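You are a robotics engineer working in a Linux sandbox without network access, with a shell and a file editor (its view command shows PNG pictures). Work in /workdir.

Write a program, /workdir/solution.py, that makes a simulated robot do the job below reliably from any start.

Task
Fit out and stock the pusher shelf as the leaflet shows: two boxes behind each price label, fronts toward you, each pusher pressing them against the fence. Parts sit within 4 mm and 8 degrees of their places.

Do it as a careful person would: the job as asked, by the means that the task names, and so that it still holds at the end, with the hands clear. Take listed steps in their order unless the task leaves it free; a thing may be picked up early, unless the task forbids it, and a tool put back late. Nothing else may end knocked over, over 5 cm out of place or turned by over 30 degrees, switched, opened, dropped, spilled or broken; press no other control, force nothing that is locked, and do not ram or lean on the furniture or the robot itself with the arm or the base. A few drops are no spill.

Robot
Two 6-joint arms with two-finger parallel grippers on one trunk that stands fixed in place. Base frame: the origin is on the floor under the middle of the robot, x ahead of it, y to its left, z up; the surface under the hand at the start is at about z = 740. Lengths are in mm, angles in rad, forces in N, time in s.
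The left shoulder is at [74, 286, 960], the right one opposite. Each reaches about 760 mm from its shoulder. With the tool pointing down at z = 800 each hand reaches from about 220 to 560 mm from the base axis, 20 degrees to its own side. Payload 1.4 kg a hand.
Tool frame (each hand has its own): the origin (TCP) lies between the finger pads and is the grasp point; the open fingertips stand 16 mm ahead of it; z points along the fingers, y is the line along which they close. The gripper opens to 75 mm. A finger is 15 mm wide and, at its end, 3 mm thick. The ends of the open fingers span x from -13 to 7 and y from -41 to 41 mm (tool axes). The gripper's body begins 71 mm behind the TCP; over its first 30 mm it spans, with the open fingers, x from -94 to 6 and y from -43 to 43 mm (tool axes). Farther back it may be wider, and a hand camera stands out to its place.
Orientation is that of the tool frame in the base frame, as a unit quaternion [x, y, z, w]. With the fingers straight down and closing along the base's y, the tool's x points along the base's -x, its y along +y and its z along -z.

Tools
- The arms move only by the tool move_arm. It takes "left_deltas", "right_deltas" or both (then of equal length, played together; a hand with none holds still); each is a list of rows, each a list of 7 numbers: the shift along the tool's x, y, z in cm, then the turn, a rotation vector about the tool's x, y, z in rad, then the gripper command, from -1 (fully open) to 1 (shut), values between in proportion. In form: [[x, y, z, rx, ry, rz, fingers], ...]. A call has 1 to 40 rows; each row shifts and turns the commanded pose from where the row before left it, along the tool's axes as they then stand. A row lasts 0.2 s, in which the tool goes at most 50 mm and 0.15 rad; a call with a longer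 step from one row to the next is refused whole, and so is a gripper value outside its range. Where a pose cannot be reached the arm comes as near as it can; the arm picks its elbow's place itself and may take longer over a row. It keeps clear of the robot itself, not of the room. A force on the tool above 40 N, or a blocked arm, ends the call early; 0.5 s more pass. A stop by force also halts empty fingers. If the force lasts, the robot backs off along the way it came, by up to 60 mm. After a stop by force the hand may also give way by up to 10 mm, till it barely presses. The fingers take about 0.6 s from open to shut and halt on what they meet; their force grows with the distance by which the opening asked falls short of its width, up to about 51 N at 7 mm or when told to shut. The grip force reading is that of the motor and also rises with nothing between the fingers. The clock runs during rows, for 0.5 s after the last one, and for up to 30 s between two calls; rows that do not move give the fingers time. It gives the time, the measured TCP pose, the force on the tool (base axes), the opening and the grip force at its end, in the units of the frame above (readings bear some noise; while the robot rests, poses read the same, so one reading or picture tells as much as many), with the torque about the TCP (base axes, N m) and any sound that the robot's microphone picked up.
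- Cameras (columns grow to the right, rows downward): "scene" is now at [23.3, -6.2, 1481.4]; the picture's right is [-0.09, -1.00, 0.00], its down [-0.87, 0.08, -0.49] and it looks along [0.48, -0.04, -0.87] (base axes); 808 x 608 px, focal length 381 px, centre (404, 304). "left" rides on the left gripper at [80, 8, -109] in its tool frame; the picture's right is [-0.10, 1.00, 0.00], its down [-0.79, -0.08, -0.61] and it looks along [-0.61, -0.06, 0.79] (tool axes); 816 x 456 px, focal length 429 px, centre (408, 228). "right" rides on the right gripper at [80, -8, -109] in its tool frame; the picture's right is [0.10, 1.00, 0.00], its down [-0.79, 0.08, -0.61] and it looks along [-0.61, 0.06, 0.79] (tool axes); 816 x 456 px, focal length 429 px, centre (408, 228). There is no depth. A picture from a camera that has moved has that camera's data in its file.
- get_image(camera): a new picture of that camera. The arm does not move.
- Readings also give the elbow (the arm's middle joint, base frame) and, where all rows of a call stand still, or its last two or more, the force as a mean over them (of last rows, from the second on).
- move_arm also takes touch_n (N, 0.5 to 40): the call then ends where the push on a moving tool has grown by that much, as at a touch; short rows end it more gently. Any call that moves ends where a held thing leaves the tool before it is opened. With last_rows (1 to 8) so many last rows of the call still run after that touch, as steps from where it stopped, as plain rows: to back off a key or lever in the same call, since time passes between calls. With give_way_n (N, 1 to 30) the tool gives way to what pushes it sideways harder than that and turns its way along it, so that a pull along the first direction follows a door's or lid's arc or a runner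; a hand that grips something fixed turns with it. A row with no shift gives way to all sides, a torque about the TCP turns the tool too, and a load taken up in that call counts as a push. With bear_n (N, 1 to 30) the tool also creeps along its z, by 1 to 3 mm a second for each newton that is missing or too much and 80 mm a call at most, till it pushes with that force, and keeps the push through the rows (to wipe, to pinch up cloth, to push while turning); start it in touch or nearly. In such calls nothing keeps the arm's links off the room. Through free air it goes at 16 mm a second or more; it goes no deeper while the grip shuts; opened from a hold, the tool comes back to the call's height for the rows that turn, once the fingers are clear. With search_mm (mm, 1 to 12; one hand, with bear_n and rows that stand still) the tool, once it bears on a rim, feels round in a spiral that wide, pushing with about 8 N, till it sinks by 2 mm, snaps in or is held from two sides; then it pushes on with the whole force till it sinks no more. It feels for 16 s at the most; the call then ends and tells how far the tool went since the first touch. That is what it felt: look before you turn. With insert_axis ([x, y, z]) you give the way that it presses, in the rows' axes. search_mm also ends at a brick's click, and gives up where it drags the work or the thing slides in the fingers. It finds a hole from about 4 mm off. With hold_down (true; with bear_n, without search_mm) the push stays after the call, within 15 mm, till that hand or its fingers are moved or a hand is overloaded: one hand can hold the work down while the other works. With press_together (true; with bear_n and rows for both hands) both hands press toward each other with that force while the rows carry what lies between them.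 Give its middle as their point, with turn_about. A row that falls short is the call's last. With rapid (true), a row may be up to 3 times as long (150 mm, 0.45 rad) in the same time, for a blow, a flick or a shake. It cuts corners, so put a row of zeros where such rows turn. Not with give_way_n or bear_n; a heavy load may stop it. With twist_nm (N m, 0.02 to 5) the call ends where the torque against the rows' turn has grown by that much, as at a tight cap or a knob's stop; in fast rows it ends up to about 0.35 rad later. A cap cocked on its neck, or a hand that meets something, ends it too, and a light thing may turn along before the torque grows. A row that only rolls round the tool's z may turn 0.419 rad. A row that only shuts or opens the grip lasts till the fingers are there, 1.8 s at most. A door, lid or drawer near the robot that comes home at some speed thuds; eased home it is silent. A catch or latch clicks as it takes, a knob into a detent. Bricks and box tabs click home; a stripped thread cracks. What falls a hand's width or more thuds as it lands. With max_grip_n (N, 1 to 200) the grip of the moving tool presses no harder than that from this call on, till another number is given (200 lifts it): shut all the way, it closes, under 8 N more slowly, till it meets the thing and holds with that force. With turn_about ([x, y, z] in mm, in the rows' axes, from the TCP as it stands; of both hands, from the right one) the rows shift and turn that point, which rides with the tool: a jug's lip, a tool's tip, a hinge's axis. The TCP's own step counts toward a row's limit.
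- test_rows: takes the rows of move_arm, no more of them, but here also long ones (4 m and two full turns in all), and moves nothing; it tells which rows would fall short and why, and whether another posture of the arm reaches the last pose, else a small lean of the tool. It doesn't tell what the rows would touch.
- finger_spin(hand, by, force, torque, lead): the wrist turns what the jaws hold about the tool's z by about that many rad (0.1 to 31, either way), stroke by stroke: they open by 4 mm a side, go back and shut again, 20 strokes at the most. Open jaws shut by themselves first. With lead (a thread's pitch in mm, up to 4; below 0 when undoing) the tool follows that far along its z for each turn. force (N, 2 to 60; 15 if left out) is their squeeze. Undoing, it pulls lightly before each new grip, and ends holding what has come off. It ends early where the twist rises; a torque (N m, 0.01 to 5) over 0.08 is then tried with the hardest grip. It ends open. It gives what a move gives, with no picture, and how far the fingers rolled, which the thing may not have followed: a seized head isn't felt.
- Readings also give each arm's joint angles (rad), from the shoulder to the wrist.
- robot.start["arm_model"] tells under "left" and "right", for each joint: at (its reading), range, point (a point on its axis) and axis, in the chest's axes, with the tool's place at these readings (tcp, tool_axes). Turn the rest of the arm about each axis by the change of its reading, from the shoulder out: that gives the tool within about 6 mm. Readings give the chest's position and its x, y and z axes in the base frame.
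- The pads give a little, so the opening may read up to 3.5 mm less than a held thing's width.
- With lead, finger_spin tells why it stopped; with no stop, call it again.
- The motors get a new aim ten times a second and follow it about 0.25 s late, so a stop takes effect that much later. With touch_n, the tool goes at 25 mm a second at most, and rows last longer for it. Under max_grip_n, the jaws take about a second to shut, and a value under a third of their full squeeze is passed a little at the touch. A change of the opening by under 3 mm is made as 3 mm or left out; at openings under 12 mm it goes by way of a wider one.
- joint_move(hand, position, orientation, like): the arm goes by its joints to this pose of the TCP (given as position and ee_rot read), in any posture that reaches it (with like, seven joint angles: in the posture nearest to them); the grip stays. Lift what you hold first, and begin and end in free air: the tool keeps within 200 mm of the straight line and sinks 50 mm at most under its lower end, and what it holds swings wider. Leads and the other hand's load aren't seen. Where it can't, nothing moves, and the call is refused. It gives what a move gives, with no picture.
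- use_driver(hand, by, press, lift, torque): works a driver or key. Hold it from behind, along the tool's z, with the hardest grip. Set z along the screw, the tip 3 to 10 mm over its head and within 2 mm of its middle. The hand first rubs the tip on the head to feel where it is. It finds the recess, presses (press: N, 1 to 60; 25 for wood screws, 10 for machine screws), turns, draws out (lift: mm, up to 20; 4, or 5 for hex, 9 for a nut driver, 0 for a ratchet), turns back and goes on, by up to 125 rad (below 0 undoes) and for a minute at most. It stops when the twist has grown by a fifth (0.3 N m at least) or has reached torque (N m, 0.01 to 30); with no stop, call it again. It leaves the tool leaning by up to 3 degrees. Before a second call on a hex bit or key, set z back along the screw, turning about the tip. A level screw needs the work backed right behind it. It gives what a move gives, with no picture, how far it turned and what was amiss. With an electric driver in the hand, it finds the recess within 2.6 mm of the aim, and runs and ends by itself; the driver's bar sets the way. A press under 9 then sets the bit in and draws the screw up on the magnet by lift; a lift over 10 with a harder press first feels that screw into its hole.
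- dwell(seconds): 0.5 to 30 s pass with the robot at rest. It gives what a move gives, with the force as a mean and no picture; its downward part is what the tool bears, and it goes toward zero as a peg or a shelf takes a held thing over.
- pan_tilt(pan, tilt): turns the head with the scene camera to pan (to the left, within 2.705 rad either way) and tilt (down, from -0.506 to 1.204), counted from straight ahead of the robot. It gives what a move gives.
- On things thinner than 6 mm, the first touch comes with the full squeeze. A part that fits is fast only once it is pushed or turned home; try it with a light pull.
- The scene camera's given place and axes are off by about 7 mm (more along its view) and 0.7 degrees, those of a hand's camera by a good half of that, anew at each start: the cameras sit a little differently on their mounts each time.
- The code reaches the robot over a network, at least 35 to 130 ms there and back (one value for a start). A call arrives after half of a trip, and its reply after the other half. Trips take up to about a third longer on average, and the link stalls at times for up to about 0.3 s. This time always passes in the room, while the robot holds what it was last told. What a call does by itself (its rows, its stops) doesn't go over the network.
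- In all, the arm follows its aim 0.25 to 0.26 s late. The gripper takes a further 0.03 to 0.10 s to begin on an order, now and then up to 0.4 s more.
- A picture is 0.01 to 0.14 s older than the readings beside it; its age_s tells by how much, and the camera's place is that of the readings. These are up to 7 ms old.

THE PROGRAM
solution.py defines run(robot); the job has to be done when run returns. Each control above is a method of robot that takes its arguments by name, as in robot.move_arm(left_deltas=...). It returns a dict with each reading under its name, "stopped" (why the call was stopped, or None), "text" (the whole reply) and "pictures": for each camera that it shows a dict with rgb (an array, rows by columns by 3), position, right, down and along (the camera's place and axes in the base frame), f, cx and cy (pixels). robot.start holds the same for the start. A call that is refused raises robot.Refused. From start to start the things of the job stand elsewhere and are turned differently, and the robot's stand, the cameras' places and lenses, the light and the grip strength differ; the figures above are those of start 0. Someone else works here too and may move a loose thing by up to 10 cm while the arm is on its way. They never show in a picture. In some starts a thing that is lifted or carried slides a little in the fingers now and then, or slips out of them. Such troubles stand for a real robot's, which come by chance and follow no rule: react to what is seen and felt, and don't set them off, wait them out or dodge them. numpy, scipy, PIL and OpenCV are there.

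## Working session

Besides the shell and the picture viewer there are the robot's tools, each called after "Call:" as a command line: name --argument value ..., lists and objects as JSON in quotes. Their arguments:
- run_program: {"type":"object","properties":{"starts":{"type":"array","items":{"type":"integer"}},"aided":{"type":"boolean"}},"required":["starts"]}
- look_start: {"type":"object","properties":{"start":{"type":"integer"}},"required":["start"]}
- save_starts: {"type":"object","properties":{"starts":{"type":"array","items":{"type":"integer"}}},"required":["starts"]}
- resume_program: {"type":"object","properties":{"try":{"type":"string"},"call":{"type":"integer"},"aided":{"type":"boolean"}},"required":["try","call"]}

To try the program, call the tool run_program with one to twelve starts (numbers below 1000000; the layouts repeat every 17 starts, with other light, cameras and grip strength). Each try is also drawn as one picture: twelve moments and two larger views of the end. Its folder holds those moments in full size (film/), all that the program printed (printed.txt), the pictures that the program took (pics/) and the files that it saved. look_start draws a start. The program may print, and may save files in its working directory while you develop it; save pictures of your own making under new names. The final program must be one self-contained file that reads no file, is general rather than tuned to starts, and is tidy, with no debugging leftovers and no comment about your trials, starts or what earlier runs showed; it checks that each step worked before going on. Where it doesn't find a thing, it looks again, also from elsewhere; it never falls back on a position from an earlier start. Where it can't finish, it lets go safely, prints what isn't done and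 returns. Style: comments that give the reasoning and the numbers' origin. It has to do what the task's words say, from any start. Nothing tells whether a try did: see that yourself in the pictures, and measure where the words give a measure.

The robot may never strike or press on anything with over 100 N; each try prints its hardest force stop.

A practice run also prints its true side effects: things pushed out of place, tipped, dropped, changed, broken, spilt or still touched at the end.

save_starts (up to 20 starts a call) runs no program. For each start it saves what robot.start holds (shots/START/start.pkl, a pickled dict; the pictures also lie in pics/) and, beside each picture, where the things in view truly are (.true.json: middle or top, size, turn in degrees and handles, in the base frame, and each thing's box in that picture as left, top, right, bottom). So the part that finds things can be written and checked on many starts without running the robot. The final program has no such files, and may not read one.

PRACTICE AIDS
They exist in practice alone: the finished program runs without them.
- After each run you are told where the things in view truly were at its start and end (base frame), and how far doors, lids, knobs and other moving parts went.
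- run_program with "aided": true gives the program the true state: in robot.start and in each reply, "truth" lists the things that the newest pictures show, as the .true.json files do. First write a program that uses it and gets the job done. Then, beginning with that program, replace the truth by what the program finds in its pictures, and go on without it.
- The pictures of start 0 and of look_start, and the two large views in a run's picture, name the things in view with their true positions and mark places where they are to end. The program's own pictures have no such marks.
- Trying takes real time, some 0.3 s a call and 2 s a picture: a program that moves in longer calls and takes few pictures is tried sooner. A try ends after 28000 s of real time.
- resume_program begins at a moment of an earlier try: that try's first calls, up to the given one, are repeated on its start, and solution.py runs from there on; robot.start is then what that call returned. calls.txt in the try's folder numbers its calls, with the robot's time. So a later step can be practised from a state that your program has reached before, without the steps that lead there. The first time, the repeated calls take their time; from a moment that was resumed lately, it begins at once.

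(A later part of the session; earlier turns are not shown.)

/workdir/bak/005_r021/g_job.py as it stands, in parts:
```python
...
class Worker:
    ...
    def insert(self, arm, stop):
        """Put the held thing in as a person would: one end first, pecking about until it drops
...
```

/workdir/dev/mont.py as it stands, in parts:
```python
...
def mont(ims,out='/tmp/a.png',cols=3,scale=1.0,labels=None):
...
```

Call:
run_program --starts '[261,262,263,264,265,266,267,268,269,270,271,272]'

```text
start 261: the program ran to its end; ended at 1441 s after 988 calls; force stops 0; side effects: none; picture: runs/083_start261/film.png
truly, at the start (base frame, mm): shelf divider middle [426.0, -339.0, 773.0], turned -88.0 degrees; shelf divider middle [415.0, -406.0, 773.0], turned -91.0 degrees; shelf divider middle [501.0, -449.0, 773.0], turned -89.0 degrees; shelf divider middle [408.0, -548.0, 773.0], turned -101.0 degrees; front fence middle [371.0, -85.0, 763.0], turned -95.0 degrees; rose soap box middle [356.0, 204.0, 781.0], turned -90.0 degrees; rose soap box middle [491.0, 166.0, 781.0], turned -94.0 degrees; tea soap box middle [428.0, 206.0, 781.0], turned -90.0 degrees; tea soap box middle [596.0, 205.0, 781.0], turned 68.0 degrees; plaster box middle [435.0, 356.0, 785.0], turned -76.0 degrees; plaster box middle [621.0, 337.0, 785.0], turned -100.0 degrees; price strip middle [327.0, -62.0, 755.0], turned -90.0 degrees; right pusher middle [456.0, -226.0, 788.0], slid to -0.0 (shut 0.0, open 135.0); middle pusher middle [456.0, -126.0, 788.0], slid to -0.0 (shut 0.0, open 135.0); left pusher middle [456.0, 0.0, 788.0], slid to -0.0 (shut 0.0, open 135.0); leaflet middle [762.0, -232.0, 873.0], turned -104.0 degrees
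truly, at the end (base frame, mm): shelf divider middle [530.0, -263.0, 783.0], turned -90.0 degrees; shelf divider middle [530.0, -189.0, 783.0], turned -90.0 degrees; shelf divider middle [530.0, 63.0, 783.0], turned -90.0 degrees; shelf divider middle [530.0, -63.0, 783.0], turned -90.0 degrees; front fence middle [436.0, -101.0, 773.0], turned -90.0 degrees; rose soap box middle [502.0, 0.0, 803.0], turned -90.0 degrees; rose soap box middle [460.0, -1.0, 803.0], turned -90.0 degrees; tea soap box middle [460.0, -129.0, 803.0], turned -90.0 degrees; tea soap box middle [502.0, -127.0, 803.0], turned -90.0 degrees; plaster box middle [458.0, -228.0, 807.0], turned -90.0 degrees; plaster box middle [498.0, -227.0, 807.0], turned -90.0 degrees; price strip middle [415.0, -100.0, 765.0], turned -90.0 degrees
truly, parts that move: right pusher slides from 0 (shut) to 135 (open) mm: -0 at the start, -0 to 134.9 on the way, 72.4 at the end; middle pusher slides from 0 (shut) to 135 (open) mm: -0 at the start, -0 to 135 on the way, 76.5 at the end; left pusher slides from 0 (shut) to 135 (open) mm: -0 at the start, -0 to 135 on the way, 76.5 at the end
front plaster box: the plaster has swung round in the fingers
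front rose box: the way leads out of reach
The shelf is fitted out and stocked.

start 262: the program ran to its end; ended at 1572 s after 1052 calls; force stops 0; side effects: none; picture: runs/083_start262/film.png
truly, at the start (base frame, mm): shelf divider middle [576.0, -231.0, 773.0], turned -79.0 degrees; shelf divider middle [571.0, -309.0, 773.0], turned -94.0 degrees; shelf divider middle [472.0, -359.0, 773.0], turned -92.0 degrees; shelf divider middle [530.0, -443.0, 773.0], turned -66.0 degrees; front fence middle [426.0, -33.0, 763.0], turned -92.0 degrees; rose soap box middle [359.0, 276.0, 781.0], turned -76.0 degrees; rose soap box middle [536.0, 297.0, 781.0], turned -83.0 degrees; tea soap box middle [445.0, 286.0, 781.0], turned -80.0 degrees; tea soap box middle [709.0, 312.0, 781.0], turned -117.0 degrees; plaster box middle [399.0, 421.0, 785.0], turned -89.0 degrees; plaster box middle [579.0, 429.0, 785.0], turned -95.0 degrees; price strip middle [337.0, -26.0, 755.0], turned 87.0 degrees
truly, at the end (base frame, mm): shelf divider middle [580.0, -163.0, 783.0], turned -90.0 degrees; shelf divider middle [580.0, -90.0, 783.0], turned -90.0 degrees; shelf divider middle [580.0, 163.0, 783.0], turned 90.0 degrees; shelf divider middle [580.0, 37.0, 783.0], turned -90.0 degrees; front fence middle [486.0, 0.0, 773.0], turned -90.0 degrees; rose soap box middle [510.0, 100.0, 803.0], turned -90.0 degrees; rose soap box middle [552.0, 97.0, 803.0], turned -90.0 degrees; tea soap box middle [510.0, -27.0, 803.0], turned -90.0 degrees; tea soap box middle [552.0, -29.0, 803.0], turned -90.0 degrees; plaster box middle [508.0, -129.0, 807.0], turned -90.0 degrees; plaster box middle [548.0, -125.0, 807.0], turned -90.0 degrees; price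 strip middle [465.0, 0.0, 765.0], turned -90.0 degrees
truly, parts that move: left pusher slides from 0 (shut) to 135 (open) mm: -0 at the start, -0 to 134.9 on the way, 76.5 at the end; middle pusher slides from 0 (shut) to 135 (open) mm: -0 at the start, -0 to 135 on the way, 76.5 at the end; right pusher slides from 0 (shut) to 135 (open) mm: -0 at the start, -0 to 134.9 on the way, 72.4 at the end
back plaster box: the plaster has swung round in the fingers
back rose box: the rose has swung round in the fingers
The shelf is fitted out and stocked.

start 263: the program ran to its end; ended at 1295 s after 871 calls; force stops 0; side effects: none; picture: runs/083_start263/film.png
truly, at the start (base frame, mm): shelf divider middle [410.0, -288.0, 773.0], turned -76.0 degrees; shelf divider middle [415.0, -355.0, 773.0], turned -83.0 degrees; shelf divider middle [385.0, -421.0, 773.0], turned -95.0 degrees; shelf divider middle [524.0, -506.0, 773.0], turned -95.0 degrees; front fence middle [311.0, -70.0, 763.0], turned -95.0 degrees; rose soap box middle [269.0, 175.0, 781.0], turned 18.0 degrees; rose soap box middle [439.0, 220.0, 781.0], turned -82.0 degrees; tea soap box middle [370.0, 235.0, 781.0], turned -88.0 degrees; tea soap box middle [552.0, 225.0, 781.0], turned 29.0 degrees; plaster box middle [297.0, 292.0, 785.0], turned -67.0 degrees; plaster box middle [531.0, 331.0, 785.0], turned 66.0 degrees; price strip middle [263.0, -75.0, 755.0], turned -92.0 degrees; left pusher middle [406.0, 50.0, 788.0], slid to -0.0 (shut 0.0, open 135.0); right pusher middle [406.0, -176.0, 788.0], slid to -0.0 (shut 0.0, open 135.0); middle pusher middle [406.0, -76.0, 788.0], slid to -0.0 (shut 0.0, open 135.0)
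truly, at the end (base frame, mm): shelf divider middle [480.0, -213.0, 783.0], turned -90.0 degrees; shelf divider middle [480.0, -13.0, 783.0], turned -90.0 degrees; shelf divider middle [480.0, -139.0, 783.0], turned -90.0 degrees; shelf divider middle [481.0, 113.0, 783.0], turned -90.0 degrees; front fence middle [386.0, -51.0, 773.0], turned -90.0 degrees; rose soap box middle [410.0, 49.0, 803.0], turned -90.0 degrees; rose soap box middle [452.0, 49.0, 803.0], turned -90.0 degrees; tea soap box middle [452.0, -76.0, 803.0], turned -90.0 degrees; tea soap box middle [410.0, -79.0, 803.0], turned -90.0 degrees; plaster box middle [448.0, -177.0, 807.0], turned -90.0 degrees; plaster box middle [408.0, -177.0, 807.0], turned -90.0 degrees; price strip middle [365.0, -50.0, 765.0], turned -90.0 degrees
truly, parts that move: left pusher slides from 0 (shut) to 135 (open) mm: -0 at the start, -0 to 134.9 on the way, 76.6 at the end; right pusher slides from 0 (shut) to 135 (open) mm: -0 at the start, -0 to 135 on the way, 72.4 at the end; middle pusher slides from 0 (shut) to 135 (open) mm: -0 at the start, -0 to 134.9 on the way, 76.5 at the end
fence: the fence has slipped out of the fingers
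The shelf is fitted out and stocked.

start 264: the program ran to its end; ended at 1590 s after 1019 calls; force stops 0; side effects: none; picture: runs/083_start264/film.png
truly, at the start (base frame, mm): shelf divider middle [435.0, -228.0, 773.0], turned -98.0 degrees; shelf divider middle [441.0, -289.0, 773.0], turned -91.0 degrees; shelf divider middle [342.0, -354.0, 773.0], turned -99.0 degrees; shelf divider middle [450.0, -465.0, 773.0], turned -122.0 degrees; front fence middle [316.0, -29.0, 763.0], turned -90.0 degrees; rose soap box middle [271.0, 301.0, 781.0], turned -94.0 degrees; rose soap box middle [443.0, 293.0, 781.0], turned 120.0 degrees; tea soap box middle [346.0, 292.0, 781.0], turned 94.0 degrees; tea soap box middle [600.0, 311.0, 781.0], turned -75.0 degrees; plaster box middle [290.0, 445.0, 785.0], turned -90.0 degrees; plaster box middle [571.0, 448.0, 785.0], turned -55.0 degrees; price strip middle [239.0, -61.0, 755.0], turned 86.0 degrees; right pusher middle [406.0, -126.0, 788.0], slid to -0.0 (shut 0.0, open 135.0); middle pusher middle [406.0, -26.0, 788.0], slid to -0.0 (shut 0.0, open 135.0); left pusher middle [406.0, 100.0, 788.0], slid to -0.0 (shut 0.0, open 135.0)
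truly, at the end (base frame, mm): shelf divider middle [480.0, -163.0, 783.0], turned -90.0 degrees; shelf divider middle [480.0, -89.0, 783.0], turned -90.0 degrees; shelf divider middle [480.0, 163.0, 783.0], turned 90.0 degrees; shelf divider middle [480.0, 37.0, 783.0], turned -90.0 degrees; front fence middle [386.0, 0.0, 773.0], turned -90.0 degrees; rose soap box middle [410.0, 98.0, 803.0], turned -90.0 degrees; rose soap box middle [452.0, 97.0, 803.0], turned -90.0 degrees; tea soap box middle [410.0, -29.0, 803.0], turned -90.0 degrees; tea soap box middle [452.0, -29.0, 803.0], turned -90.0 degrees; plaster box middle [408.0, -125.0, 807.0], turned -90.0 degrees; plaster box middle [448.0, -126.0, 807.0], turned -90.0 degrees; price strip middle [365.0, 0.0, 765.0], turned -90.0 degrees
truly, parts that move: right pusher slides from 0 (shut) to 135 (open) mm: -0 at the start, -0 to 135 on the way, 72.4 at the end; middle pusher slides from 0 (shut) to 135 (open) mm: -0 at the start, -0 to 135 on the way, 76.5 at the end; left pusher slides from 0 (shut) to 135 (open) mm: -0 at the start, -0 to 135 on the way, 76.5 at the end
back tea box: the tea is not where it was
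back rose box: the rose has swung round in the fingers
The shelf is fitted out and stocked.

start 265: the program ran to its end; ended at 1504 s after 940 calls; force stops 0; side effects: none; picture: runs/083_start265/film.png
truly, at the start (base frame, mm): shelf divider middle [469.0, -314.0, 773.0], turned -94.0 degrees; shelf divider middle [527.0, -397.0, 773.0], turned -72.0 degrees; shelf divider middle [494.0, -476.0, 773.0], turned -88.0 degrees; shelf divider middle [559.0, -563.0, 773.0], turned -70.0 degrees; front fence middle [406.0, -99.0, 763.0], turned -82.0 degrees; rose soap box middle [378.0, 149.0, 781.0], turned -106.0 degrees; rose soap box middle [552.0, 197.0, 781.0], turned -80.0 degrees; tea soap box middle [469.0, 182.0, 781.0], turned -94.0 degrees; tea soap box middle [651.0, 233.0, 781.0], turned 94.0 degrees; plaster box middle [469.0, 351.0, 785.0], turned 169.0 degrees; plaster box middle [562.0, 340.0, 785.0], turned -98.0 degrees; price strip middle [325.0, -217.0, 755.0], turned 88.0 degrees; right pusher middle [506.0, -226.0, 788.0], slid to -0.0 (shut 0.0, open 135.0); middle pusher middle [506.0, -126.0, 788.0], slid to -0.0 (shut 0.0, open 135.0); left pusher middle [506.0, 0.0, 788.0], slid to -0.0 (shut 0.0, open 135.0)
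truly, at the end (base frame, mm): shelf divider middle [580.0, -189.0, 783.0], turned -90.0 degrees; shelf divider middle [580.0, 63.0, 783.0], turned -90.0 degrees; shelf divider middle [580.0, -63.0, 783.0], turned -90.0 degrees; shelf divider middle [580.0, -263.0, 783.0], turned -90.0 degrees; front fence middle [486.0, -100.0, 773.0], turned -90.0 degrees; rose soap box middle [510.0, -1.0, 803.0], turned -90.0 degrees; rose soap box middle [552.0, 2.0, 803.0], turned -90.0 degrees; tea soap box middle [510.0, -126.0, 803.0], turned -90.0 degrees; tea soap box middle [552.0, -126.0, 803.0], turned -90.0 degrees; plaster box middle [508.0, -227.0, 807.0], turned -90.0 degrees; plaster box middle [548.0, -225.0, 807.0], turned -90.0 degrees; price strip middle [465.0, -100.0, 765.0], turned -90.0 degrees
truly, parts that move: right pusher slides from 0 (shut) to 135 (open) mm: -0 at the start, -0 to 135 on the way, 72.4 at the end; middle pusher slides from 0 (shut) to 135 (open) mm: -0 at the start, -0 to 135 on the way, 76.5 at the end; left pusher slides from 0 (shut) to 135 (open) mm: -0 at the start, -0 to 135 on the way, 76.5 at the end
divider 1: the divider is not where it was
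back tea box: the tea is not where it was
The shelf is fitted out and stocked.

start 266: the program ran to its end; ended at 1653 s after 1028 calls; force stops 0; side effects: none; picture: runs/083_start266/film.png
truly, at the start (base frame, mm): shelf divider middle [460.0, -208.0, 773.0], turned -92.0 degrees; shelf divider middle [495.0, -247.0, 773.0], turned -93.0 degrees; shelf divider middle [451.0, -305.0, 773.0], turned -102.0 degrees; shelf divider middle [505.0, -381.0, 773.0], turned -99.0 degrees; front fence middle [407.0, 22.0, 763.0], turned -85.0 degrees; rose soap box middle [364.0, 312.0, 781.0], turned -105.0 degrees; rose soap box middle [548.0, 319.0, 781.0], turned -96.0 degrees; tea soap box middle [455.0, 322.0, 781.0], turned -75.0 degrees; tea soap box middle [668.0, 318.0, 781.0], turned -13.0 degrees; plaster box middle [365.0, 475.0, 785.0], turned -60.0 degrees; plaster box middle [534.0, 455.0, 785.0], turned -63.0 degrees; price strip middle [332.0, 39.0, 755.0], turned -91.0 degrees; right pusher middle [506.0, -76.0, 788.0], slid to -0.0 (shut 0.0, open 135.0); middle pusher middle [506.0, 24.0, 788.0], slid to -0.0 (shut 0.0, open 135.0); left pusher middle [506.0, 150.0, 788.0], slid to -0.0 (shut 0.0, open 135.0)
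truly, at the end (base frame, mm): shelf divider middle [580.0, 87.0, 783.0], turned 90.0 degrees; shelf divider middle [579.0, -113.0, 783.0], turned -90.0 degrees; shelf divider middle [580.0, 213.0, 783.0], turned 90.0 degrees; shelf divider middle [580.0, -39.0, 783.0], turned -90.0 degrees; front fence middle [486.0, 50.0, 773.0], turned -90.0 degrees; rose soap box middle [510.0, 150.0, 803.0], turned -90.0 degrees; rose soap box middle [552.0, 153.0, 803.0], turned -90.0 degrees; tea soap box middle [510.0, 22.0, 803.0], turned -90.0 degrees; tea soap box middle [552.0, 27.0, 803.0], turned -90.0 degrees; plaster box middle [508.0, -76.0, 807.0], turned -90.0 degrees; plaster box middle [548.0, -77.0, 807.0], turned -90.0 degrees; price strip middle [465.0, 49.0, 765.0], turned -90.0 degrees
truly, parts that move: right pusher slides from 0 (shut) to 135 (open) mm: -0 at the start, -0 to 134.8 on the way, 72.4 at the end; middle pusher slides from 0 (shut) to 135 (open) mm: -0 at the start, -0 to 135 on the way, 76.5 at the end; left pusher slides from 0 (shut) to 135 (open) mm: -0 at the start, -0 to 134.8 on the way, 76.5 at the end
front plaster box: the plaster has swung round in the fingers
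front rose box: the rose has swung round in the fingers
The shelf is fitted out and stocked.

start 267: the program ran to its end; ended at 1570 s after 1009 calls; force stops 0; side effects: none; picture: runs/083_start267/film.png
truly, at the start (base frame, mm): shelf divider middle [379.0, -240.0, 773.0], turned -78.0 degrees; shelf divider middle [392.0, -305.0, 773.0], turned -83.0 degrees; shelf divider middle [460.0, -363.0, 773.0], turned -88.0 degrees; shelf divider middle [344.0, -434.0, 773.0], turned -76.0 degrees; front fence middle [319.0, 3.0, 763.0], turned -90.0 degrees; rose soap box middle [262.0, 284.0, 781.0], turned -72.0 degrees; rose soap box middle [444.0, 269.0, 781.0], turned -84.0 degrees; tea soap box middle [368.0, 297.0, 781.0], turned -97.0 degrees; tea soap box middle [560.0, 371.0, 781.0], turned 115.0 degrees; plaster box middle [295.0, 451.0, 785.0], turned -110.0 degrees; plaster box middle [394.0, 449.0, 785.0], turned 26.0 degrees; price strip middle [260.0, 17.0, 755.0], turned 79.0 degrees; left pusher middle [406.0, 100.0, 788.0], slid to -0.0 (shut 0.0, open 135.0); middle pusher middle [406.0, -26.0, 788.0], slid to -0.0 (shut 0.0, open 135.0); right pusher middle [406.0, -126.0, 788.0], slid to -0.0 (shut 0.0, open 135.0); leaflet middle [760.0, 63.0, 873.0], turned -71.0 degrees
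truly, at the end (base frame, mm): shelf divider middle [479.0, -163.0, 783.0], turned -90.0 degrees; shelf divider middle [480.0, -89.0, 783.0], turned -90.0 degrees; shelf divider middle [480.0, 37.0, 783.0], turned -90.0 degrees; shelf divider middle [480.0, 163.0, 783.0], turned 90.0 degrees; front fence middle [386.0, -1.0, 773.0], turned -90.0 degrees; rose soap box middle [452.0, 100.0, 803.0], turned -90.0 degrees; rose soap box middle [410.0, 101.0, 803.0], turned -90.0 degrees; tea soap box middle [452.0, -25.0, 803.0], turned -90.0 degrees; tea soap box middle [410.0, -24.0, 803.0], turned -90.0 degrees; plaster box middle [448.0, -124.0, 807.0], turned -90.0 degrees; plaster box middle [408.0, -126.0, 807.0], turned -90.0 degrees; price strip middle [365.0, 0.0, 765.0], turned -90.0 degrees
truly, parts that move: left pusher slides from 0 (shut) to 135 (open) mm: -0 at the start, -0 to 134.9 on the way, 76.5 at the end; middle pusher slides from 0 (shut) to 135 (open) mm: -0 at the start, -0 to 135 on the way, 76.5 at the end; right pusher slides from 0 (shut) to 135 (open) mm: -0 at the start, -0 to 135 on the way, 72.4 at the end
back plaster box: the plaster has swung round in the fingers
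back rose box: the rose has swung round in the fingers
The shelf is fitted out and stocked.

start 268: the program ran to its end; ended at 1343 s after 915 calls; force stops 0; side effects: none; picture: runs/083_start268/film.png
truly, at the start (base frame, mm): shelf divider middle [423.0, -276.0, 773.0], turned -84.0 degrees; shelf divider middle [413.0, -325.0, 773.0], turned -92.0 degrees; shelf divider middle [421.0, -410.0, 773.0], turned -105.0 degrees; shelf divider middle [252.0, -491.0, 773.0], turned -92.0 degrees; front fence middle [265.0, -46.0, 763.0], turned -88.0 degrees; rose soap box middle [252.0, 217.0, 781.0], turned -92.0 degrees; rose soap box middle [384.0, 210.0, 781.0], turned -91.0 degrees; tea soap box middle [323.0, 230.0, 781.0], turned -92.0 degrees; tea soap box middle [498.0, 257.0, 781.0], turned 2.0 degrees; plaster box middle [210.0, 339.0, 785.0], turned -85.0 degrees; plaster box middle [282.0, 387.0, 785.0], turned -115.0 degrees; price strip middle [222.0, -129.0, 755.0], turned -88.0 degrees; right pusher middle [356.0, -176.0, 788.0], slid to -0.0 (shut 0.0, open 135.0); middle pusher middle [356.0, -76.0, 788.0], slid to -0.0 (shut 0.0, open 135.0); left pusher middle [356.0, 50.0, 788.0], slid to -0.0 (shut 0.0, open 135.0); leaflet middle [688.0, -49.0, 873.0], turned -93.0 degrees
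truly, at the end (base frame, mm): shelf divider middle [430.0, -213.0, 783.0], turned -90.0 degrees; shelf divider middle [430.0, -13.0, 783.0], turned -90.0 degrees; shelf divider middle [430.0, 113.0, 783.0], turned -90.0 degrees; shelf divider middle [430.0, -139.0, 783.0], turned -90.0 degrees; front fence middle [336.0, -50.0, 773.0], turned -90.0 degrees; rose soap box middle [360.0, 47.0, 803.0], turned -90.0 degrees; rose soap box middle [402.0, 48.0, 803.0], turned -90.0 degrees; tea soap box middle [402.0, -78.0, 803.0], turned -90.0 degrees; tea soap box middle [360.0, -79.0, 803.0], turned -90.0 degrees; plaster box middle [398.0, -177.0, 807.0], turned -90.0 degrees; plaster box middle [358.0, -174.0, 807.0], turned -90.0 degrees; price strip middle [315.0, -51.0, 765.0], turned -90.0 degrees
truly, parts that move: right pusher slides from 0 (shut) to 135 (open) mm: -0 at the start, -0 to 135 on the way, 72.4 at the end; middle pusher slides from 0 (shut) to 135 (open) mm: -0 at the start, -0 to 135 on the way, 76.5 at the end; left pusher slides from 0 (shut) to 135 (open) mm: -0 at the start, -0 to 135 on the way, 76.5 at the end
front tea box: the tea is not where it was
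front rose box: the rose has swung round in the fingers
The shelf is fitted out and stocked.

start 269: the program ran to its end; ended at 2034 s after 1221 calls; force stops 0; side effects: none; picture: runs/083_start269/film.png
truly, at the start (base frame, mm): shelf divider middle [436.0, -138.0, 773.0], turned -87.0 degrees; shelf divider middle [428.0, -197.0, 773.0], turned -76.0 degrees; shelf divider middle [395.0, -262.0, 773.0], turned -94.0 degrees; shelf divider middle [448.0, -340.0, 773.0], turned -114.0 degrees; front fence middle [367.0, 89.0, 763.0], turned -94.0 degrees; rose soap box middle [356.0, 361.0, 781.0], turned -95.0 degrees; rose soap box middle [497.0, 391.0, 781.0], turned -86.0 degrees; tea soap box middle [420.0, 367.0, 781.0], turned -90.0 degrees; tea soap box middle [663.0, 441.0, 781.0], turned 104.0 degrees; plaster box middle [420.0, 527.0, 785.0], turned 150.0 degrees; plaster box middle [519.0, 520.0, 785.0], turned -117.0 degrees; price strip middle [286.0, 44.0, 755.0], turned 91.0 degrees; left pusher middle [456.0, 200.0, 788.0], slid to -0.0 (shut 0.0, open 135.0); right pusher middle [456.0, -26.0, 788.0], slid to -0.0 (shut 0.0, open 135.0); middle pusher middle [456.0, 74.0, 788.0], slid to -0.0 (shut 0.0, open 135.0)
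truly, at the end (base frame, mm): shelf divider middle [531.0, 263.0, 783.0], turned -90.0 degrees; shelf divider middle [530.0, -63.0, 783.0], turned -90.0 degrees; shelf divider middle [531.0, 136.0, 783.0], turned 90.0 degrees; shelf divider middle [530.0, 11.0, 783.0], turned -90.0 degrees; front fence middle [437.0, 100.0, 773.0], turned 90.0 degrees; rose soap box middle [527.0, 197.0, 803.0], turned -90.0 degrees; rose soap box middle [468.0, 199.0, 803.0], turned -90.0 degrees; tea soap box middle [465.0, 72.0, 803.0], turned -90.0 degrees; tea soap box middle [529.0, 73.0, 803.0], turned -90.0 degrees; plaster box middle [463.0, -24.0, 807.0], turned -90.0 degrees; plaster box middle [369.0, 60.0, 790.0], turned 180.0 degrees; price strip middle [415.0, 99.0, 765.0], turned -90.0 degrees
truly, parts that move: left pusher slides from 0 (shut) to 135 (open) mm: -0 at the start, -0 to 135 on the way, 134.5 at the end; right pusher slides from 0 (shut) to 135 (open) mm: -0 at the start, -0 to 134.9 on the way, 134.5 at the end; middle pusher slides from 0 (shut) to 135 (open) mm: -0 at the start, -0 to 135 on the way, 134.6 at the end
divider 1: the fingers met something
fence: the fence does not sit right
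back plaster box: the plaster has swung round in the fingers
back plaster box: the plaster is not where it was
back plaster box: the plaster is not where it was
back plaster box: the plaster is not where it was
back rose box: the rose box does not stand in its lane
looking round: not found standing on the table: rose
looking round: not found standing on the table: rose
looking round: not found standing on the table: rose
Not done: back plaster box, back rose box, release the rose pusher, release the tea pusher, release the plaster pusher

start 270: the program ran to its end; ended at 1471 s after 977 calls; force stops 0; side effects: none; picture: runs/083_start270/film.png
truly, at the start (base frame, mm): shelf divider middle [444.0, -190.0, 773.0], turned -85.0 degrees; shelf divider middle [494.0, -260.0, 773.0], turned -94.0 degrees; shelf divider middle [338.0, -315.0, 773.0], turned -89.0 degrees; shelf divider middle [311.0, -392.0, 773.0], turned -99.0 degrees; front fence middle [313.0, 114.0, 763.0], turned -90.0 degrees; rose soap box middle [247.0, 232.0, 781.0], turned -92.0 degrees; rose soap box middle [472.0, 341.0, 781.0], turned -84.0 degrees; tea soap box middle [376.0, 320.0, 781.0], turned 103.0 degrees; tea soap box middle [558.0, 330.0, 781.0], turned -67.0 degrees; plaster box middle [322.0, 474.0, 785.0], turned 159.0 degrees; plaster box middle [483.0, 505.0, 785.0], turned -101.0 degrees; price strip middle [267.0, -121.0, 755.0], turned 87.0 degrees; left pusher middle [406.0, 150.0, 788.0], slid to -0.0 (shut 0.0, open 135.0); middle pusher middle [406.0, 24.0, 788.0], slid to -0.0 (shut 0.0, open 135.0); right pusher middle [406.0, -76.0, 788.0], slid to -0.0 (shut 0.0, open 135.0)
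truly, at the end (base frame, mm): shelf divider middle [480.0, -39.0, 783.0], turned -90.0 degrees; shelf divider middle [480.0, 87.0, 783.0], turned -90.0 degrees; shelf divider middle [480.0, 213.0, 783.0], turned 90.0 degrees; shelf divider middle [479.0, -113.0, 783.0], turned -90.0 degrees; front fence middle [386.0, 49.0, 773.0], turned -90.0 degrees; rose soap box middle [410.0, 150.0, 803.0], turned -90.0 degrees; rose soap box middle [452.0, 153.0, 803.0], turned -90.0 degrees; tea soap box middle [410.0, 21.0, 803.0], turned -90.0 degrees; tea soap box middle [452.0, 21.0, 803.0], turned -90.0 degrees; plaster box middle [408.0, -76.0, 807.0], turned -90.0 degrees; plaster box middle [448.0, -74.0, 807.0], turned -90.0 degrees; price strip middle [365.0, 50.0, 765.0], turned -90.0 degrees
truly, parts that move: left pusher slides from 0 (shut) to 135 (open) mm: -0 at the start, -0 to 135 on the way, 76.5 at the end; middle pusher slides from 0 (shut) to 135 (open) mm: -0 at the start, -0 to 135 on the way, 76.6 at the end; right pusher slides from 0 (shut) to 135 (open) mm: -0 at the start, -0 to 135 on the way, 72.4 at the end
back rose box: the rose has swung round in the fingers
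back rose box: the rose is not where it was
The shelf is fitted out and stocked.

start 271: the program ran to its end; ended at 1968 s after 1249 calls; force stops 0; side effects: none; picture: runs/083_start271/film.png
truly, at the start (base frame, mm): shelf divider middle [556.0, -300.0, 773.0], turned -90.0 degrees; shelf divider middle [523.0, -355.0, 773.0], turned -105.0 degrees; shelf divider middle [577.0, -470.0, 773.0], turned -98.0 degrees; front fence middle [422.0, 17.0, 763.0], turned -90.0 degrees; rose soap box middle [372.0, 252.0, 781.0], turned -86.0 degrees; rose soap box middle [540.0, 315.0, 781.0], turned -89.0 degrees; tea soap box middle [459.0, 282.0, 781.0], turned 66.0 degrees; tea soap box middle [715.0, 287.0, 781.0], turned 87.0 degrees; plaster box middle [460.0, 452.0, 785.0], turned -124.0 degrees; plaster box middle [619.0, 385.0, 785.0], turned -122.0 degrees; price strip middle [362.0, -164.0, 755.0], turned -80.0 degrees; right pusher middle [506.0, -126.0, 788.0], slid to -0.0 (shut 0.0, open 135.0); middle pusher middle [506.0, -26.0, 788.0], slid to -0.0 (shut 0.0, open 135.0); left pusher middle [506.0, 100.0, 788.0], slid to -0.0 (shut 0.0, open 135.0)
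truly, at the end (base frame, mm): shelf divider middle [580.0, -163.0, 783.0], turned -90.0 degrees; shelf divider middle [580.0, -90.0, 783.0], turned -90.0 degrees; shelf divider middle [580.0, 163.0, 783.0], turned 90.0 degrees; shelf divider middle [581.0, 37.0, 783.0], turned -90.0 degrees; front fence middle [487.0, -1.0, 773.0], turned -90.0 degrees; rose soap box middle [516.0, 100.0, 803.0], turned -90.0 degrees; rose soap box middle [608.0, 287.0, 761.0], turned -54.0 degrees; tea soap box middle [511.0, -24.0, 803.0], turned -90.0 degrees; tea soap box middle [582.0, -29.0, 803.0], turned -91.0 degrees; plaster box middle [512.0, -129.0, 807.0], turned -90.0 degrees; plaster box middle [568.0, -129.0, 807.0], turned -90.0 degrees; price strip middle [465.0, 0.0, 765.0], turned -90.0 degrees
truly, parts that move: right pusher slides from 0 (shut) to 135 (open) mm: -0 at the start, -0 to 134.9 on the way, 134.6 at the end; middle pusher slides from 0 (shut) to 135 (open) mm: -0 at the start, -0 to 135 on the way, 134.5 at the end; left pusher slides from 0 (shut) to 135 (open) mm: -0 at the start, -0 to 134.9 on the way, 134.5 at the end
back plaster box: the plaster has swung round in the fingers
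back rose box: the rose has swung round in the fingers
back rose box: the rose box did not find its way in
back rose box: the rose has slipped out of the fingers
Not done: back rose box, release the rose pusher, release the tea pusher, release the plaster pusher

start 272: the program ran to its end; ended at 1623 s after 1084 calls; force stops 1, the hardest at 40 N; side effects: none; picture: runs/083_start272/film.png
truly, at the start (base frame, mm): shelf divider middle [461.0, -290.0, 773.0], turned -95.0 degrees; shelf divider middle [360.0, -353.0, 773.0], turned -80.0 degrees; shelf divider middle [430.0, -412.0, 773.0], turned -87.0 degrees; shelf divider middle [427.0, -508.0, 773.0], turned -80.0 degrees; front fence middle [381.0, -72.0, 763.0], turned -89.0 degrees; rose soap box middle [302.0, 168.0, 781.0], turned -88.0 degrees; rose soap box middle [491.0, 240.0, 781.0], turned -101.0 degrees; tea soap box middle [377.0, 250.0, 781.0], turned -82.0 degrees; tea soap box middle [641.0, 254.0, 781.0], turned 92.0 degrees; plaster box middle [431.0, 363.0, 785.0], turned -84.0 degrees; plaster box middle [555.0, 397.0, 785.0], turned -116.0 degrees; price strip middle [314.0, -143.0, 755.0], turned -95.0 degrees; right pusher middle [456.0, -176.0, 788.0], slid to -0.0 (shut 0.0, open 135.0); middle pusher middle [456.0, -76.0, 788.0], slid to -0.0 (shut 0.0, open 135.0); left pusher middle [456.0, 50.0, 788.0], slid to -0.0 (shut 0.0, open 135.0)
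truly, at the end (base frame, mm): shelf divider middle [530.0, -13.0, 783.0], turned -90.0 degrees; shelf divider middle [530.0, -213.0, 783.0], turned -90.0 degrees; shelf divider middle [530.0, -139.0, 783.0], turned -90.0 degrees; shelf divider middle [530.0, 113.0, 783.0], turned -90.0 degrees; front fence middle [436.0, -51.0, 773.0], turned -90.0 degrees; rose soap box middle [460.0, 49.0, 803.0], turned -90.0 degrees; rose soap box middle [502.0, 50.0, 803.0], turned -90.0 degrees; tea soap box middle [460.0, -77.0, 803.0], turned -90.0 degrees; tea soap box middle [502.0, -79.0, 803.0], turned -90.0 degrees; plaster box middle [458.0, -176.0, 807.0], turned -90.0 degrees; plaster box middle [498.0, -175.0, 807.0], turned -90.0 degrees; price strip middle [415.0, -50.0, 765.0], turned -90.0 degrees
truly, parts that move: right pusher slides from 0 (shut) to 135 (open) mm: -0 at the start, -0 to 135 on the way, 72.4 at the end; middle pusher slides from 0 (shut) to 135 (open) mm: -0 at the start, -0 to 135 on the way, 76.5 at the end; left pusher slides from 0 (shut) to 135 (open) mm: -0 at the start, -0 to 135 on the way, 76.6 at the end
front plaster box: the plaster has swung round in the fingers
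front rose box: the rose has swung round in the fingers
back plaster box: the fingers met something
back rose box: the way leads out of reach
The shelf is fitted out and stocked.
```

```bash
cd /workdir; cmp solution.py bak/solution_r083.py && echo r083; for s in 269 271; do ls runs/083_start$s/pics/*.png | xargs -n1 basename | sort -n | tail -60 | tr '\n' ' '; echo; done; cat dev/mont.py
```

```text
r083
988_left.png 991_left.png 997_right.png 1000_right.png 1006_scene.png 1009_left.png 1015_right.png 1019_right.png 1025_scene.png 1028_left.png 1031_left.png 1034_left.png 1038_left.png 1042_left.png 1045_left.png 1054_left.png 1062_left.png 1069_left.png 1074_left.png 1081_left.png 1085_left.png 1092_scene.png 1095_left.png 1098_left.png 1101_left.png 1104_left.png 1107_left.png 1110_left.png 1113_left.png 1119_right.png 1125_left.png 1131_right.png 1137_left.png 1140_left.png 1145_right.png 1151_left.png 1156_right.png 1162_scene.png 1165_left.png 1168_left.png 1173_right.png 1179_left.png 1184_right.png 1189_left.png 1193_left.png 1198_right.png 1204_left.png 1209_right.png 1215_scene.png 1219_left.png 1222_left.png 1225_left.png 1230_right.png 1236_left.png 1241_right.png 1246_left.png 1250_left.png 1255_right.png 1261_left.png 1266_right.png 
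918_right.png 925_right.png 929_right.png 932_scene.png 936_left.png 940_left.png 948_left.png 955_left.png 962_left.png 971_left.png 980_left.png 989_left.png 998_left.png 1008_scene.png 1011_left.png 1015_left.png 1018_left.png 1026_left.png 1034_left.png 1038_left.png 1042_left.png 1049_left.png 1058_left.png 1067_left.png 1076_left.png 1088_left.png 1091_left.png 1101_scene.png 1104_left.png 1107_scene.png 1112_left.png 1115_left.png 1124_left.png 1133_scene.png 1137_left.png 1141_left.png 1152_scene.png 1156_left.png 1160_left.png 1167_scene.png 1170_left.png 1174_left.png 1184_scene.png 1188_left.png 1192_left.png 1203_scene.png 1206_left.png 1210_left.png 1222_scene.png 1225_left.png 1230_left.png 1242_scene.png 1246_left.png 1251_left.png 1262_scene.png 1266_left.png 1270_left.png 1281_scene.png 1285_left.png 1290_left.png 
import pickle,sys,numpy as np
from PIL import Image,ImageDraw
def mont(ims,out='/tmp/a.png',cols=3,scale=1.0,labels=None):
    ims=[Image.fromarray(i) if isinstance(i,np.ndarray) else i for i in ims]
    ims=[i.resize((int(i.width*scale),int(i.height*scale)),Image.LANCZOS) for i in ims]
    w=max(i.width for i in ims);h=max(i.height for i in ims)
    W=Image.new('RGB',(w*min(cols,len(ims)),h*((len(ims)+cols-1)//cols)))
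    for k,i in enumerate(ims):
        W.paste(i,((k%cols)*w,(k//cols)*h))
        if labels: ImageDraw.Draw(W).text(((k%cols)*w+3,(k//cols)*h+3),str(labels[k]),fill=(255,255,0))
    W.save(out)
```

View /workdir/runs/083_start269/film.png

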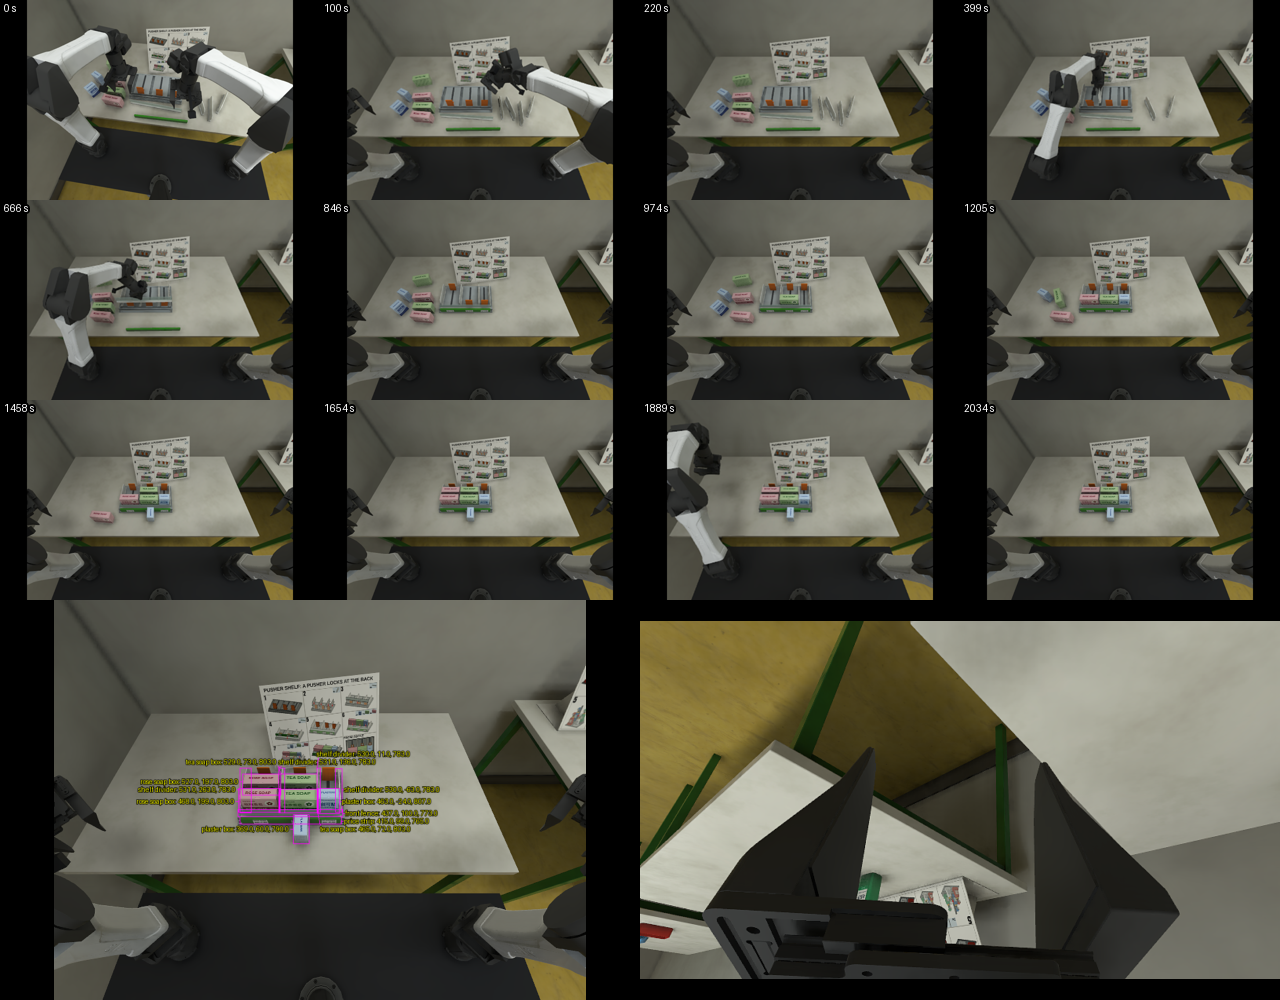

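View /workdir/runs/083_start271/film.png

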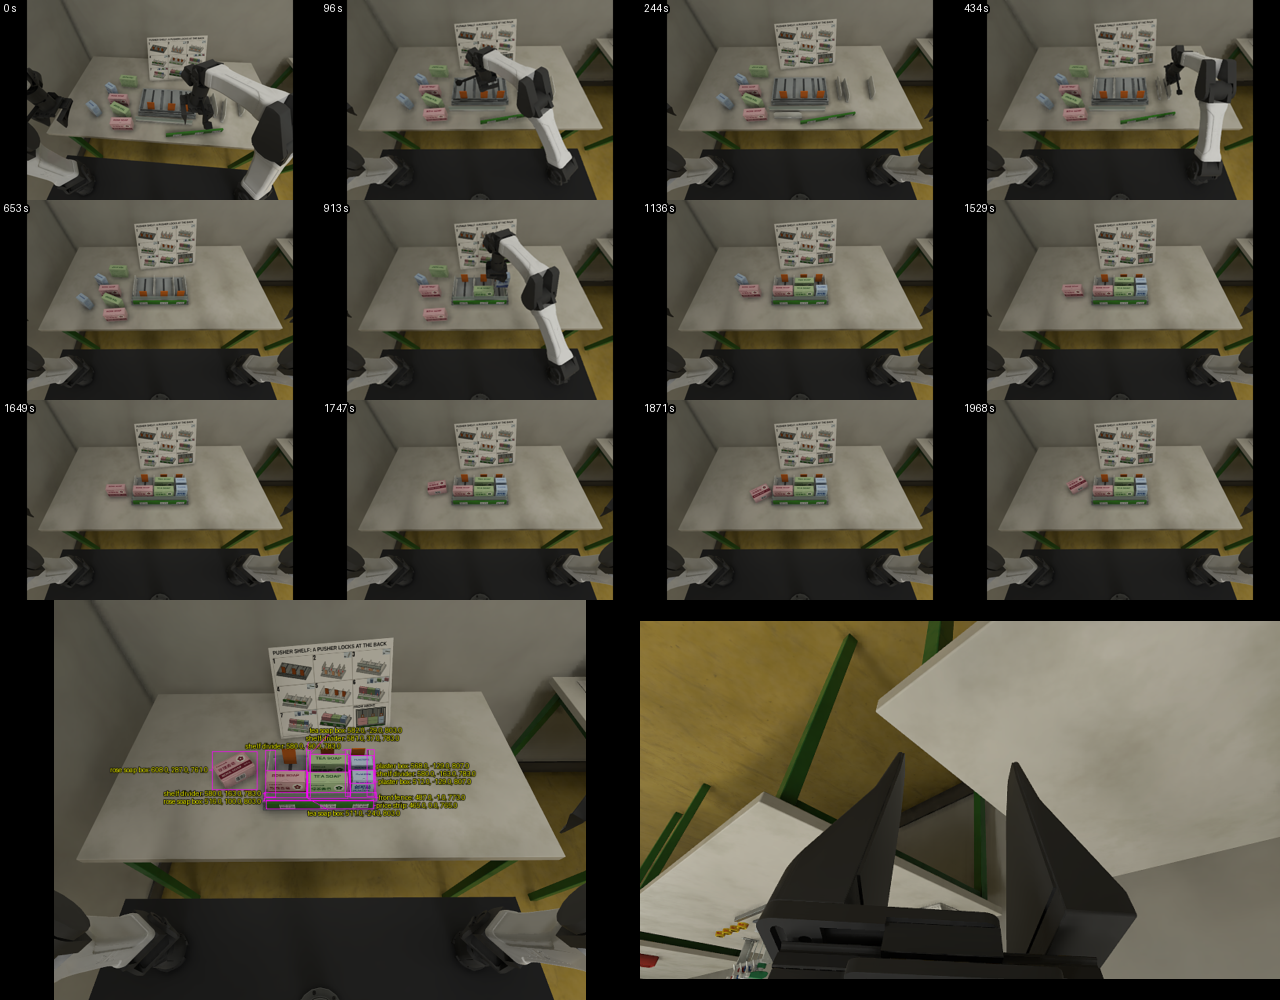

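```bash
cd /workdir; python3 - <<'E'
import sys; sys.path.insert(0,'dev')
from mont import mont
from PIL import Image
import glob
d='runs/083_start269/pics/'
L=['1015_right','1019_right','1009_left','1074_left','1081_left','1085_left','1095_left','1098_left','1101_left']
mont([Image.open(d+n+'.png') for n in L],'/tmp/a.png',3,0.62,L)
d='runs/083_start271/pics/'
L=['1107_scene','1133_scene','1152_scene','1167_scene','1184_scene','1203_scene','1222_scene','1242_scene','1262_scene','1281_scene']
mont([Image.open(d+n+'.png').crop((170,200,400,360)) for n in L],'/tmp/b.png',4,1.6,L)
E
ls runs/083_start269/pics/*.png | xargs -n1 basename | sort -n | awk -F_ '$1>880 && $1<1010' | tr '\n' ' '; grep -n "def tipping" -B2 -A45 src/e_planning.py; grep -n "def stroke" -A32 src/e_planning.py; grep -n "def resting_place" -A40 src/e_planning.py;  grep -n "def dragging" -A25 src/e_planning.py
```

```text
884_right.png 891_right.png 898_right.png 907_right.png 916_right.png 926_right.png 934_right.png 942_scene.png 945_left.png 951_right.png 955_right.png 962_scene.png 965_left.png 968_left.png 971_left.png 974_left.png 978_left.png 982_left.png 985_left.png 988_left.png 991_left.png 997_right.png 1000_right.png 1006_scene.png 1009_left.png 419-        return None
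420-
421:    def tipping(self, T):
422-        """The stroke that tips a box, which lies at T, back on its foot, or None."""
423-        shape = self.thing.shape
424-        upright = T @ shift(y=shape.low[1]) @ turn(0, np.pi / 2) @ shift(y=shape.high[1] + 5)
425-        if self.others.gap(upright, own_points(self.thing.kind)) < 0:
426-            return None
427-        return self.stroke(T, [(0, shape.low[1] + inward, shape.high[2] + up) for inward, up in TIPPING], [0])
428-
429-    def dragging(self):
430-        """The stroke that drags a fallen thing by its middle to the nearest place where there is
431-        room to stand it up, or None. A fingertip holds better on it than it does on the table."""
432-        thing, top = self.thing, self.thing.shape.high[2]
433-        points = own_points(thing.kind)
434-        core = points - 4 * np.sign(points) * [1, 1, 0]         # it may be touching something
435-        for distance, angle in itertools.product(range(40, 260, 25), np.arange(16) * np.pi / 8):
436-            along = np.array([np.cos(angle), np.sin(angle), 0])
437-            path = np.linspace(0, distance, 10)[:, None] * along
438-            T, ends = thing.T @ pose(path), thing.T @ pose([path[-1], path[-1] - 25 * along])    # it may lag
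439-            if (outside(self.ground, T[-1, :3, 3]) < 0 and self.others.gap(T, core).min() > -1
440-                    and self.others.gap(ends, points, WIDE).min() > -1
441-                    and (thing.item not in LANES or all(map(self.tipping, ends)))
442-                    and (found := self.stroke(thing.T, path[::3] + [0, 0, top], (0, 90, 180, 270)))):
443-                # The soft arm presses with about 6 N when sent 16 mm too deep, and then trails by as much.
444-                arm, way = found
445-                return arm, pose([[0, 0, 8], [0, 0, -16], 16 * along - [0, 0, 16]]) @ way[[0, 0, -1]]
446-        return None
447-
448-
449-def meetings():
450-    """Where a hand may hold a fallen part out to the other: above the pushers, midway between the
451-    arms, and with its top edge raised half way toward the other hand. Both can reach all of these."""
452-    return [Stop(standing(340, 0, (90 + side * yaw) * DEG, 890) @ turn(0, np.pi / 4), 0, side=side, crossing=np.inf)
453-            for side in SIDE.values() for yaw in (30, 60, 90, 120)]
454-
455-
456-def seat_goals(shelf, kind, y=0):
457-    """Where a part sits in the shelf. Dividers and the fence fit either way round. Each is brought
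458-    down on the side of its seat that is away from the pushers, which stand only 3 mm from the fence."""
459-    x, yaws, beyond = {"divider": (POCKET_X, (0, 180), 8), "fence": (FENCE_X, (-90, 90), -14),
460-                       "strip": (RIB_X, (-90,), -5)}[kind]
461-    return [Stop(shelf.T @ standing(x, y, yaw * DEG, FLOOR), 30, beyond, exact=True) for yaw in yaws]
462-
463-
464-def lane_goals(shelf, kind, boxes):
465-    """Where a box may be lowered into its lane, behind the fence or the boxes that are there. At the
466-    end of the arm's reach it leans toward the robot, far less than the 24 degrees at which it would
407:    def stroke(self, T, path, yaws):
408-        """The hand, and its poses in the axes of a fallen thing at T, that take the tip of the shut
409-        fingers along a path, or None. They turn their thin side toward the yaw, and lean that way."""
410-        angles = itertools.product(yaws, range(0, 41, 10), range(-45, 46, 15), (0, 180))
411-        yaw, lean, aside, roll = np.transpose(list(angles)) * DEG
412-        hands = turn(2, yaw) @ turn(0, lean) @ turn(1, aside) @ turn(2, roll) @ DOWN @ shift(z=-TIP)
413-        ways = pose(path) @ hands[:, None]
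414-        costs = np.array([reach_costs(arm, (T @ ways).reshape(-1, 4, 4), [pose()], RISE).reshape(len(ways), -1).max(1)
415-                          for arm in self.arms]) + ((lean / DEG - 25) / 15) ** 2 + (aside / DEG / 30) ** 2
416-        for k in np.argsort(costs, None)[:np.isfinite(costs).sum()]:
417-            if self.others.gap(T @ ways[k % len(ways)], hand_points(0), ROOMY).min() > 2:
418-                return self.arms[k // len(ways)], ways[k % len(ways)]
419-        return None
420-
421-    def tipping(self, T):
422-        """The stroke that tips a box, which lies at T, back on its foot, or None."""
423-        shape = self.thing.shape
424-        upright = T @ shift(y=shape.low[1]) @ turn(0, np.pi / 2) @ shift(y=shape.high[1] + 5)
425-        if self.others.gap(upright, own_points(self.thing.kind)) < 0:
426-            return None
427-        return self.stroke(T, [(0, shape.low[1] + inward, shape.high[2] + up) for inward, up in TIPPING], [0])
428-
429-    def dragging(self):
430-        """The stroke that drags a fallen thing by its middle to the nearest place where there is
431-        room to stand it up, or None. A fingertip holds better on it than it does on the table."""
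432-        thing, top = self.thing, self.thing.shape.high[2]
433-        points = own_points(thing.kind)
434-        core = points - 4 * np.sign(points) * [1, 1, 0]         # it may be touching something
435-        for distance, angle in itertools.product(range(40, 260, 25), np.arange(16) * np.pi / 8):
436-            along = np.array([np.cos(angle), np.sin(angle), 0])
437-            path = np.linspace(0, distance, 10)[:, None] * along
438-            T, ends = thing.T @ pose(path), thing.T @ pose([path[-1], path[-1] - 25 * along])    # it may lag
439-            if (outside(self.ground, T[-1, :3, 3]) < 0 and self.others.gap(T, core).min() > -1
332:    def resting_place(self, arm, hold, wish):
333-        """A stop on the table near the wished pose for the thing as it is held, or None."""
334-        spots = np.vstack([wish[None], self.spots()])
335-        costs = reach_costs(arm, spots, [hold], RISE)[:, 0] + np.abs(spots - wish)[:, :2].dot([1, 1, 0, 0.02]).sum(1)
336-        for k in np.argsort(costs)[:min(np.isfinite(costs).sum(), 500)]:
337-            if self.access(arm, spots[k] @ hold, RISE, arm.release) < np.inf:
338-                return Stop(spots[k])
339-        return None
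340-
341-    def first_leg(self, goals, limit):
342-        """The cost of getting to one of the goals, and the hand, grip and stop of the first carry
343-        toward it, or None. No way by the table is sought that would cost more than the limit."""
344-        grips = grips_for(self.thing.kind)
345-        takes, gives = self.ways(grips), self.ways(grips, goals)
346-        if not takes and self.thing.kind in (*LANES, "fence"):
347-            takes = self.ways(grips_for(self.thing.kind, awkward=True))
348-        direct = [(a[0] + b[0], *b[1:]) for a in takes for b in gives if a[1:3] == b[1:3]]
349-        best = min(direct, key=lambda way: way[0], default=None)
350-        limit = min(limit, best[0]) if best else limit
351-        if takes and gives and limit > takes[0][0] + gives[0][0] + RELAY_COST:
352-            return self.relay(takes, gives, limit) or best
353-        return best
354-
355-    def relay(self, takes, gives, limit):
356-        """The cost, hand and grip among `takes`, and the spot on the table, that best lead on to `gives`."""
357-        spots = self.spots()
358-        legs = [np.hstack([reach_costs(way[1], spots, [way[2].T], RISE) + way[0] for way in ways[:60]])
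359-                for ways in (takes, gives)]
360-        # Clearance is dear to work out, so it is added only for the pair that looks best so far.
361-        checked = [np.zeros(leg.shape, bool) for leg in legs]
362-        for _ in range(1500):
363-            total = legs[0].min(1) + legs[1].min(1) + RELAY_COST
364-            if not len(total) or total.min() >= limit:
365-                break
366-            at = total.argmin()
367-            pair = [leg[at].argmin() for leg in legs]
368-            if all(c[at, k] for c, k in zip(checked, pair)):
369-                return total[at], *takes[pair[0]][1:3], Stop(spots[at])
370-            for leg, c, k, ways in zip(legs, checked, pair, (takes, gives)):
371-                if not c[at, k]:
372-                    _, arm, grip, _ = ways[k]
429:    def dragging(self):
430-        """The stroke that drags a fallen thing by its middle to the nearest place where there is
431-        room to stand it up, or None. A fingertip holds better on it than it does on the table."""
432-        thing, top = self.thing, self.thing.shape.high[2]
433-        points = own_points(thing.kind)
434-        core = points - 4 * np.sign(points) * [1, 1, 0]         # it may be touching something
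435-        for distance, angle in itertools.product(range(40, 260, 25), np.arange(16) * np.pi / 8):
436-            along = np.array([np.cos(angle), np.sin(angle), 0])
437-            path = np.linspace(0, distance, 10)[:, None] * along
438-            T, ends = thing.T @ pose(path), thing.T @ pose([path[-1], path[-1] - 25 * along])    # it may lag
439-            if (outside(self.ground, T[-1, :3, 3]) < 0 and self.others.gap(T, core).min() > -1
440-                    and self.others.gap(ends, points, WIDE).min() > -1
441-                    and (thing.item not in LANES or all(map(self.tipping, ends)))
442-                    and (found := self.stroke(thing.T, path[::3] + [0, 0, top], (0, 90, 180, 270)))):
443-                # The soft arm presses with about 6 N when sent 16 mm too deep, and then trails by as much.
444-                arm, way = found
445-                return arm, pose([[0, 0, 8], [0, 0, -16], 16 * along - [0, 0, 16]]) @ way[[0, 0, -1]]
446-        return None
447-
448-
449-def meetings():
450-    """Where a hand may hold a fallen part out to the other: above the pushers, midway between the
451-    arms, and with its top edge raised half way toward the other hand. Both can reach all of these."""
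452-    return [Stop(standing(340, 0, (90 + side * yaw) * DEG, 890) @ turn(0, np.pi / 4), 0, side=side, crossing=np.inf)
453-            for side in SIDE.values() for yaw in (30, 60, 90, 120)]
454-
```

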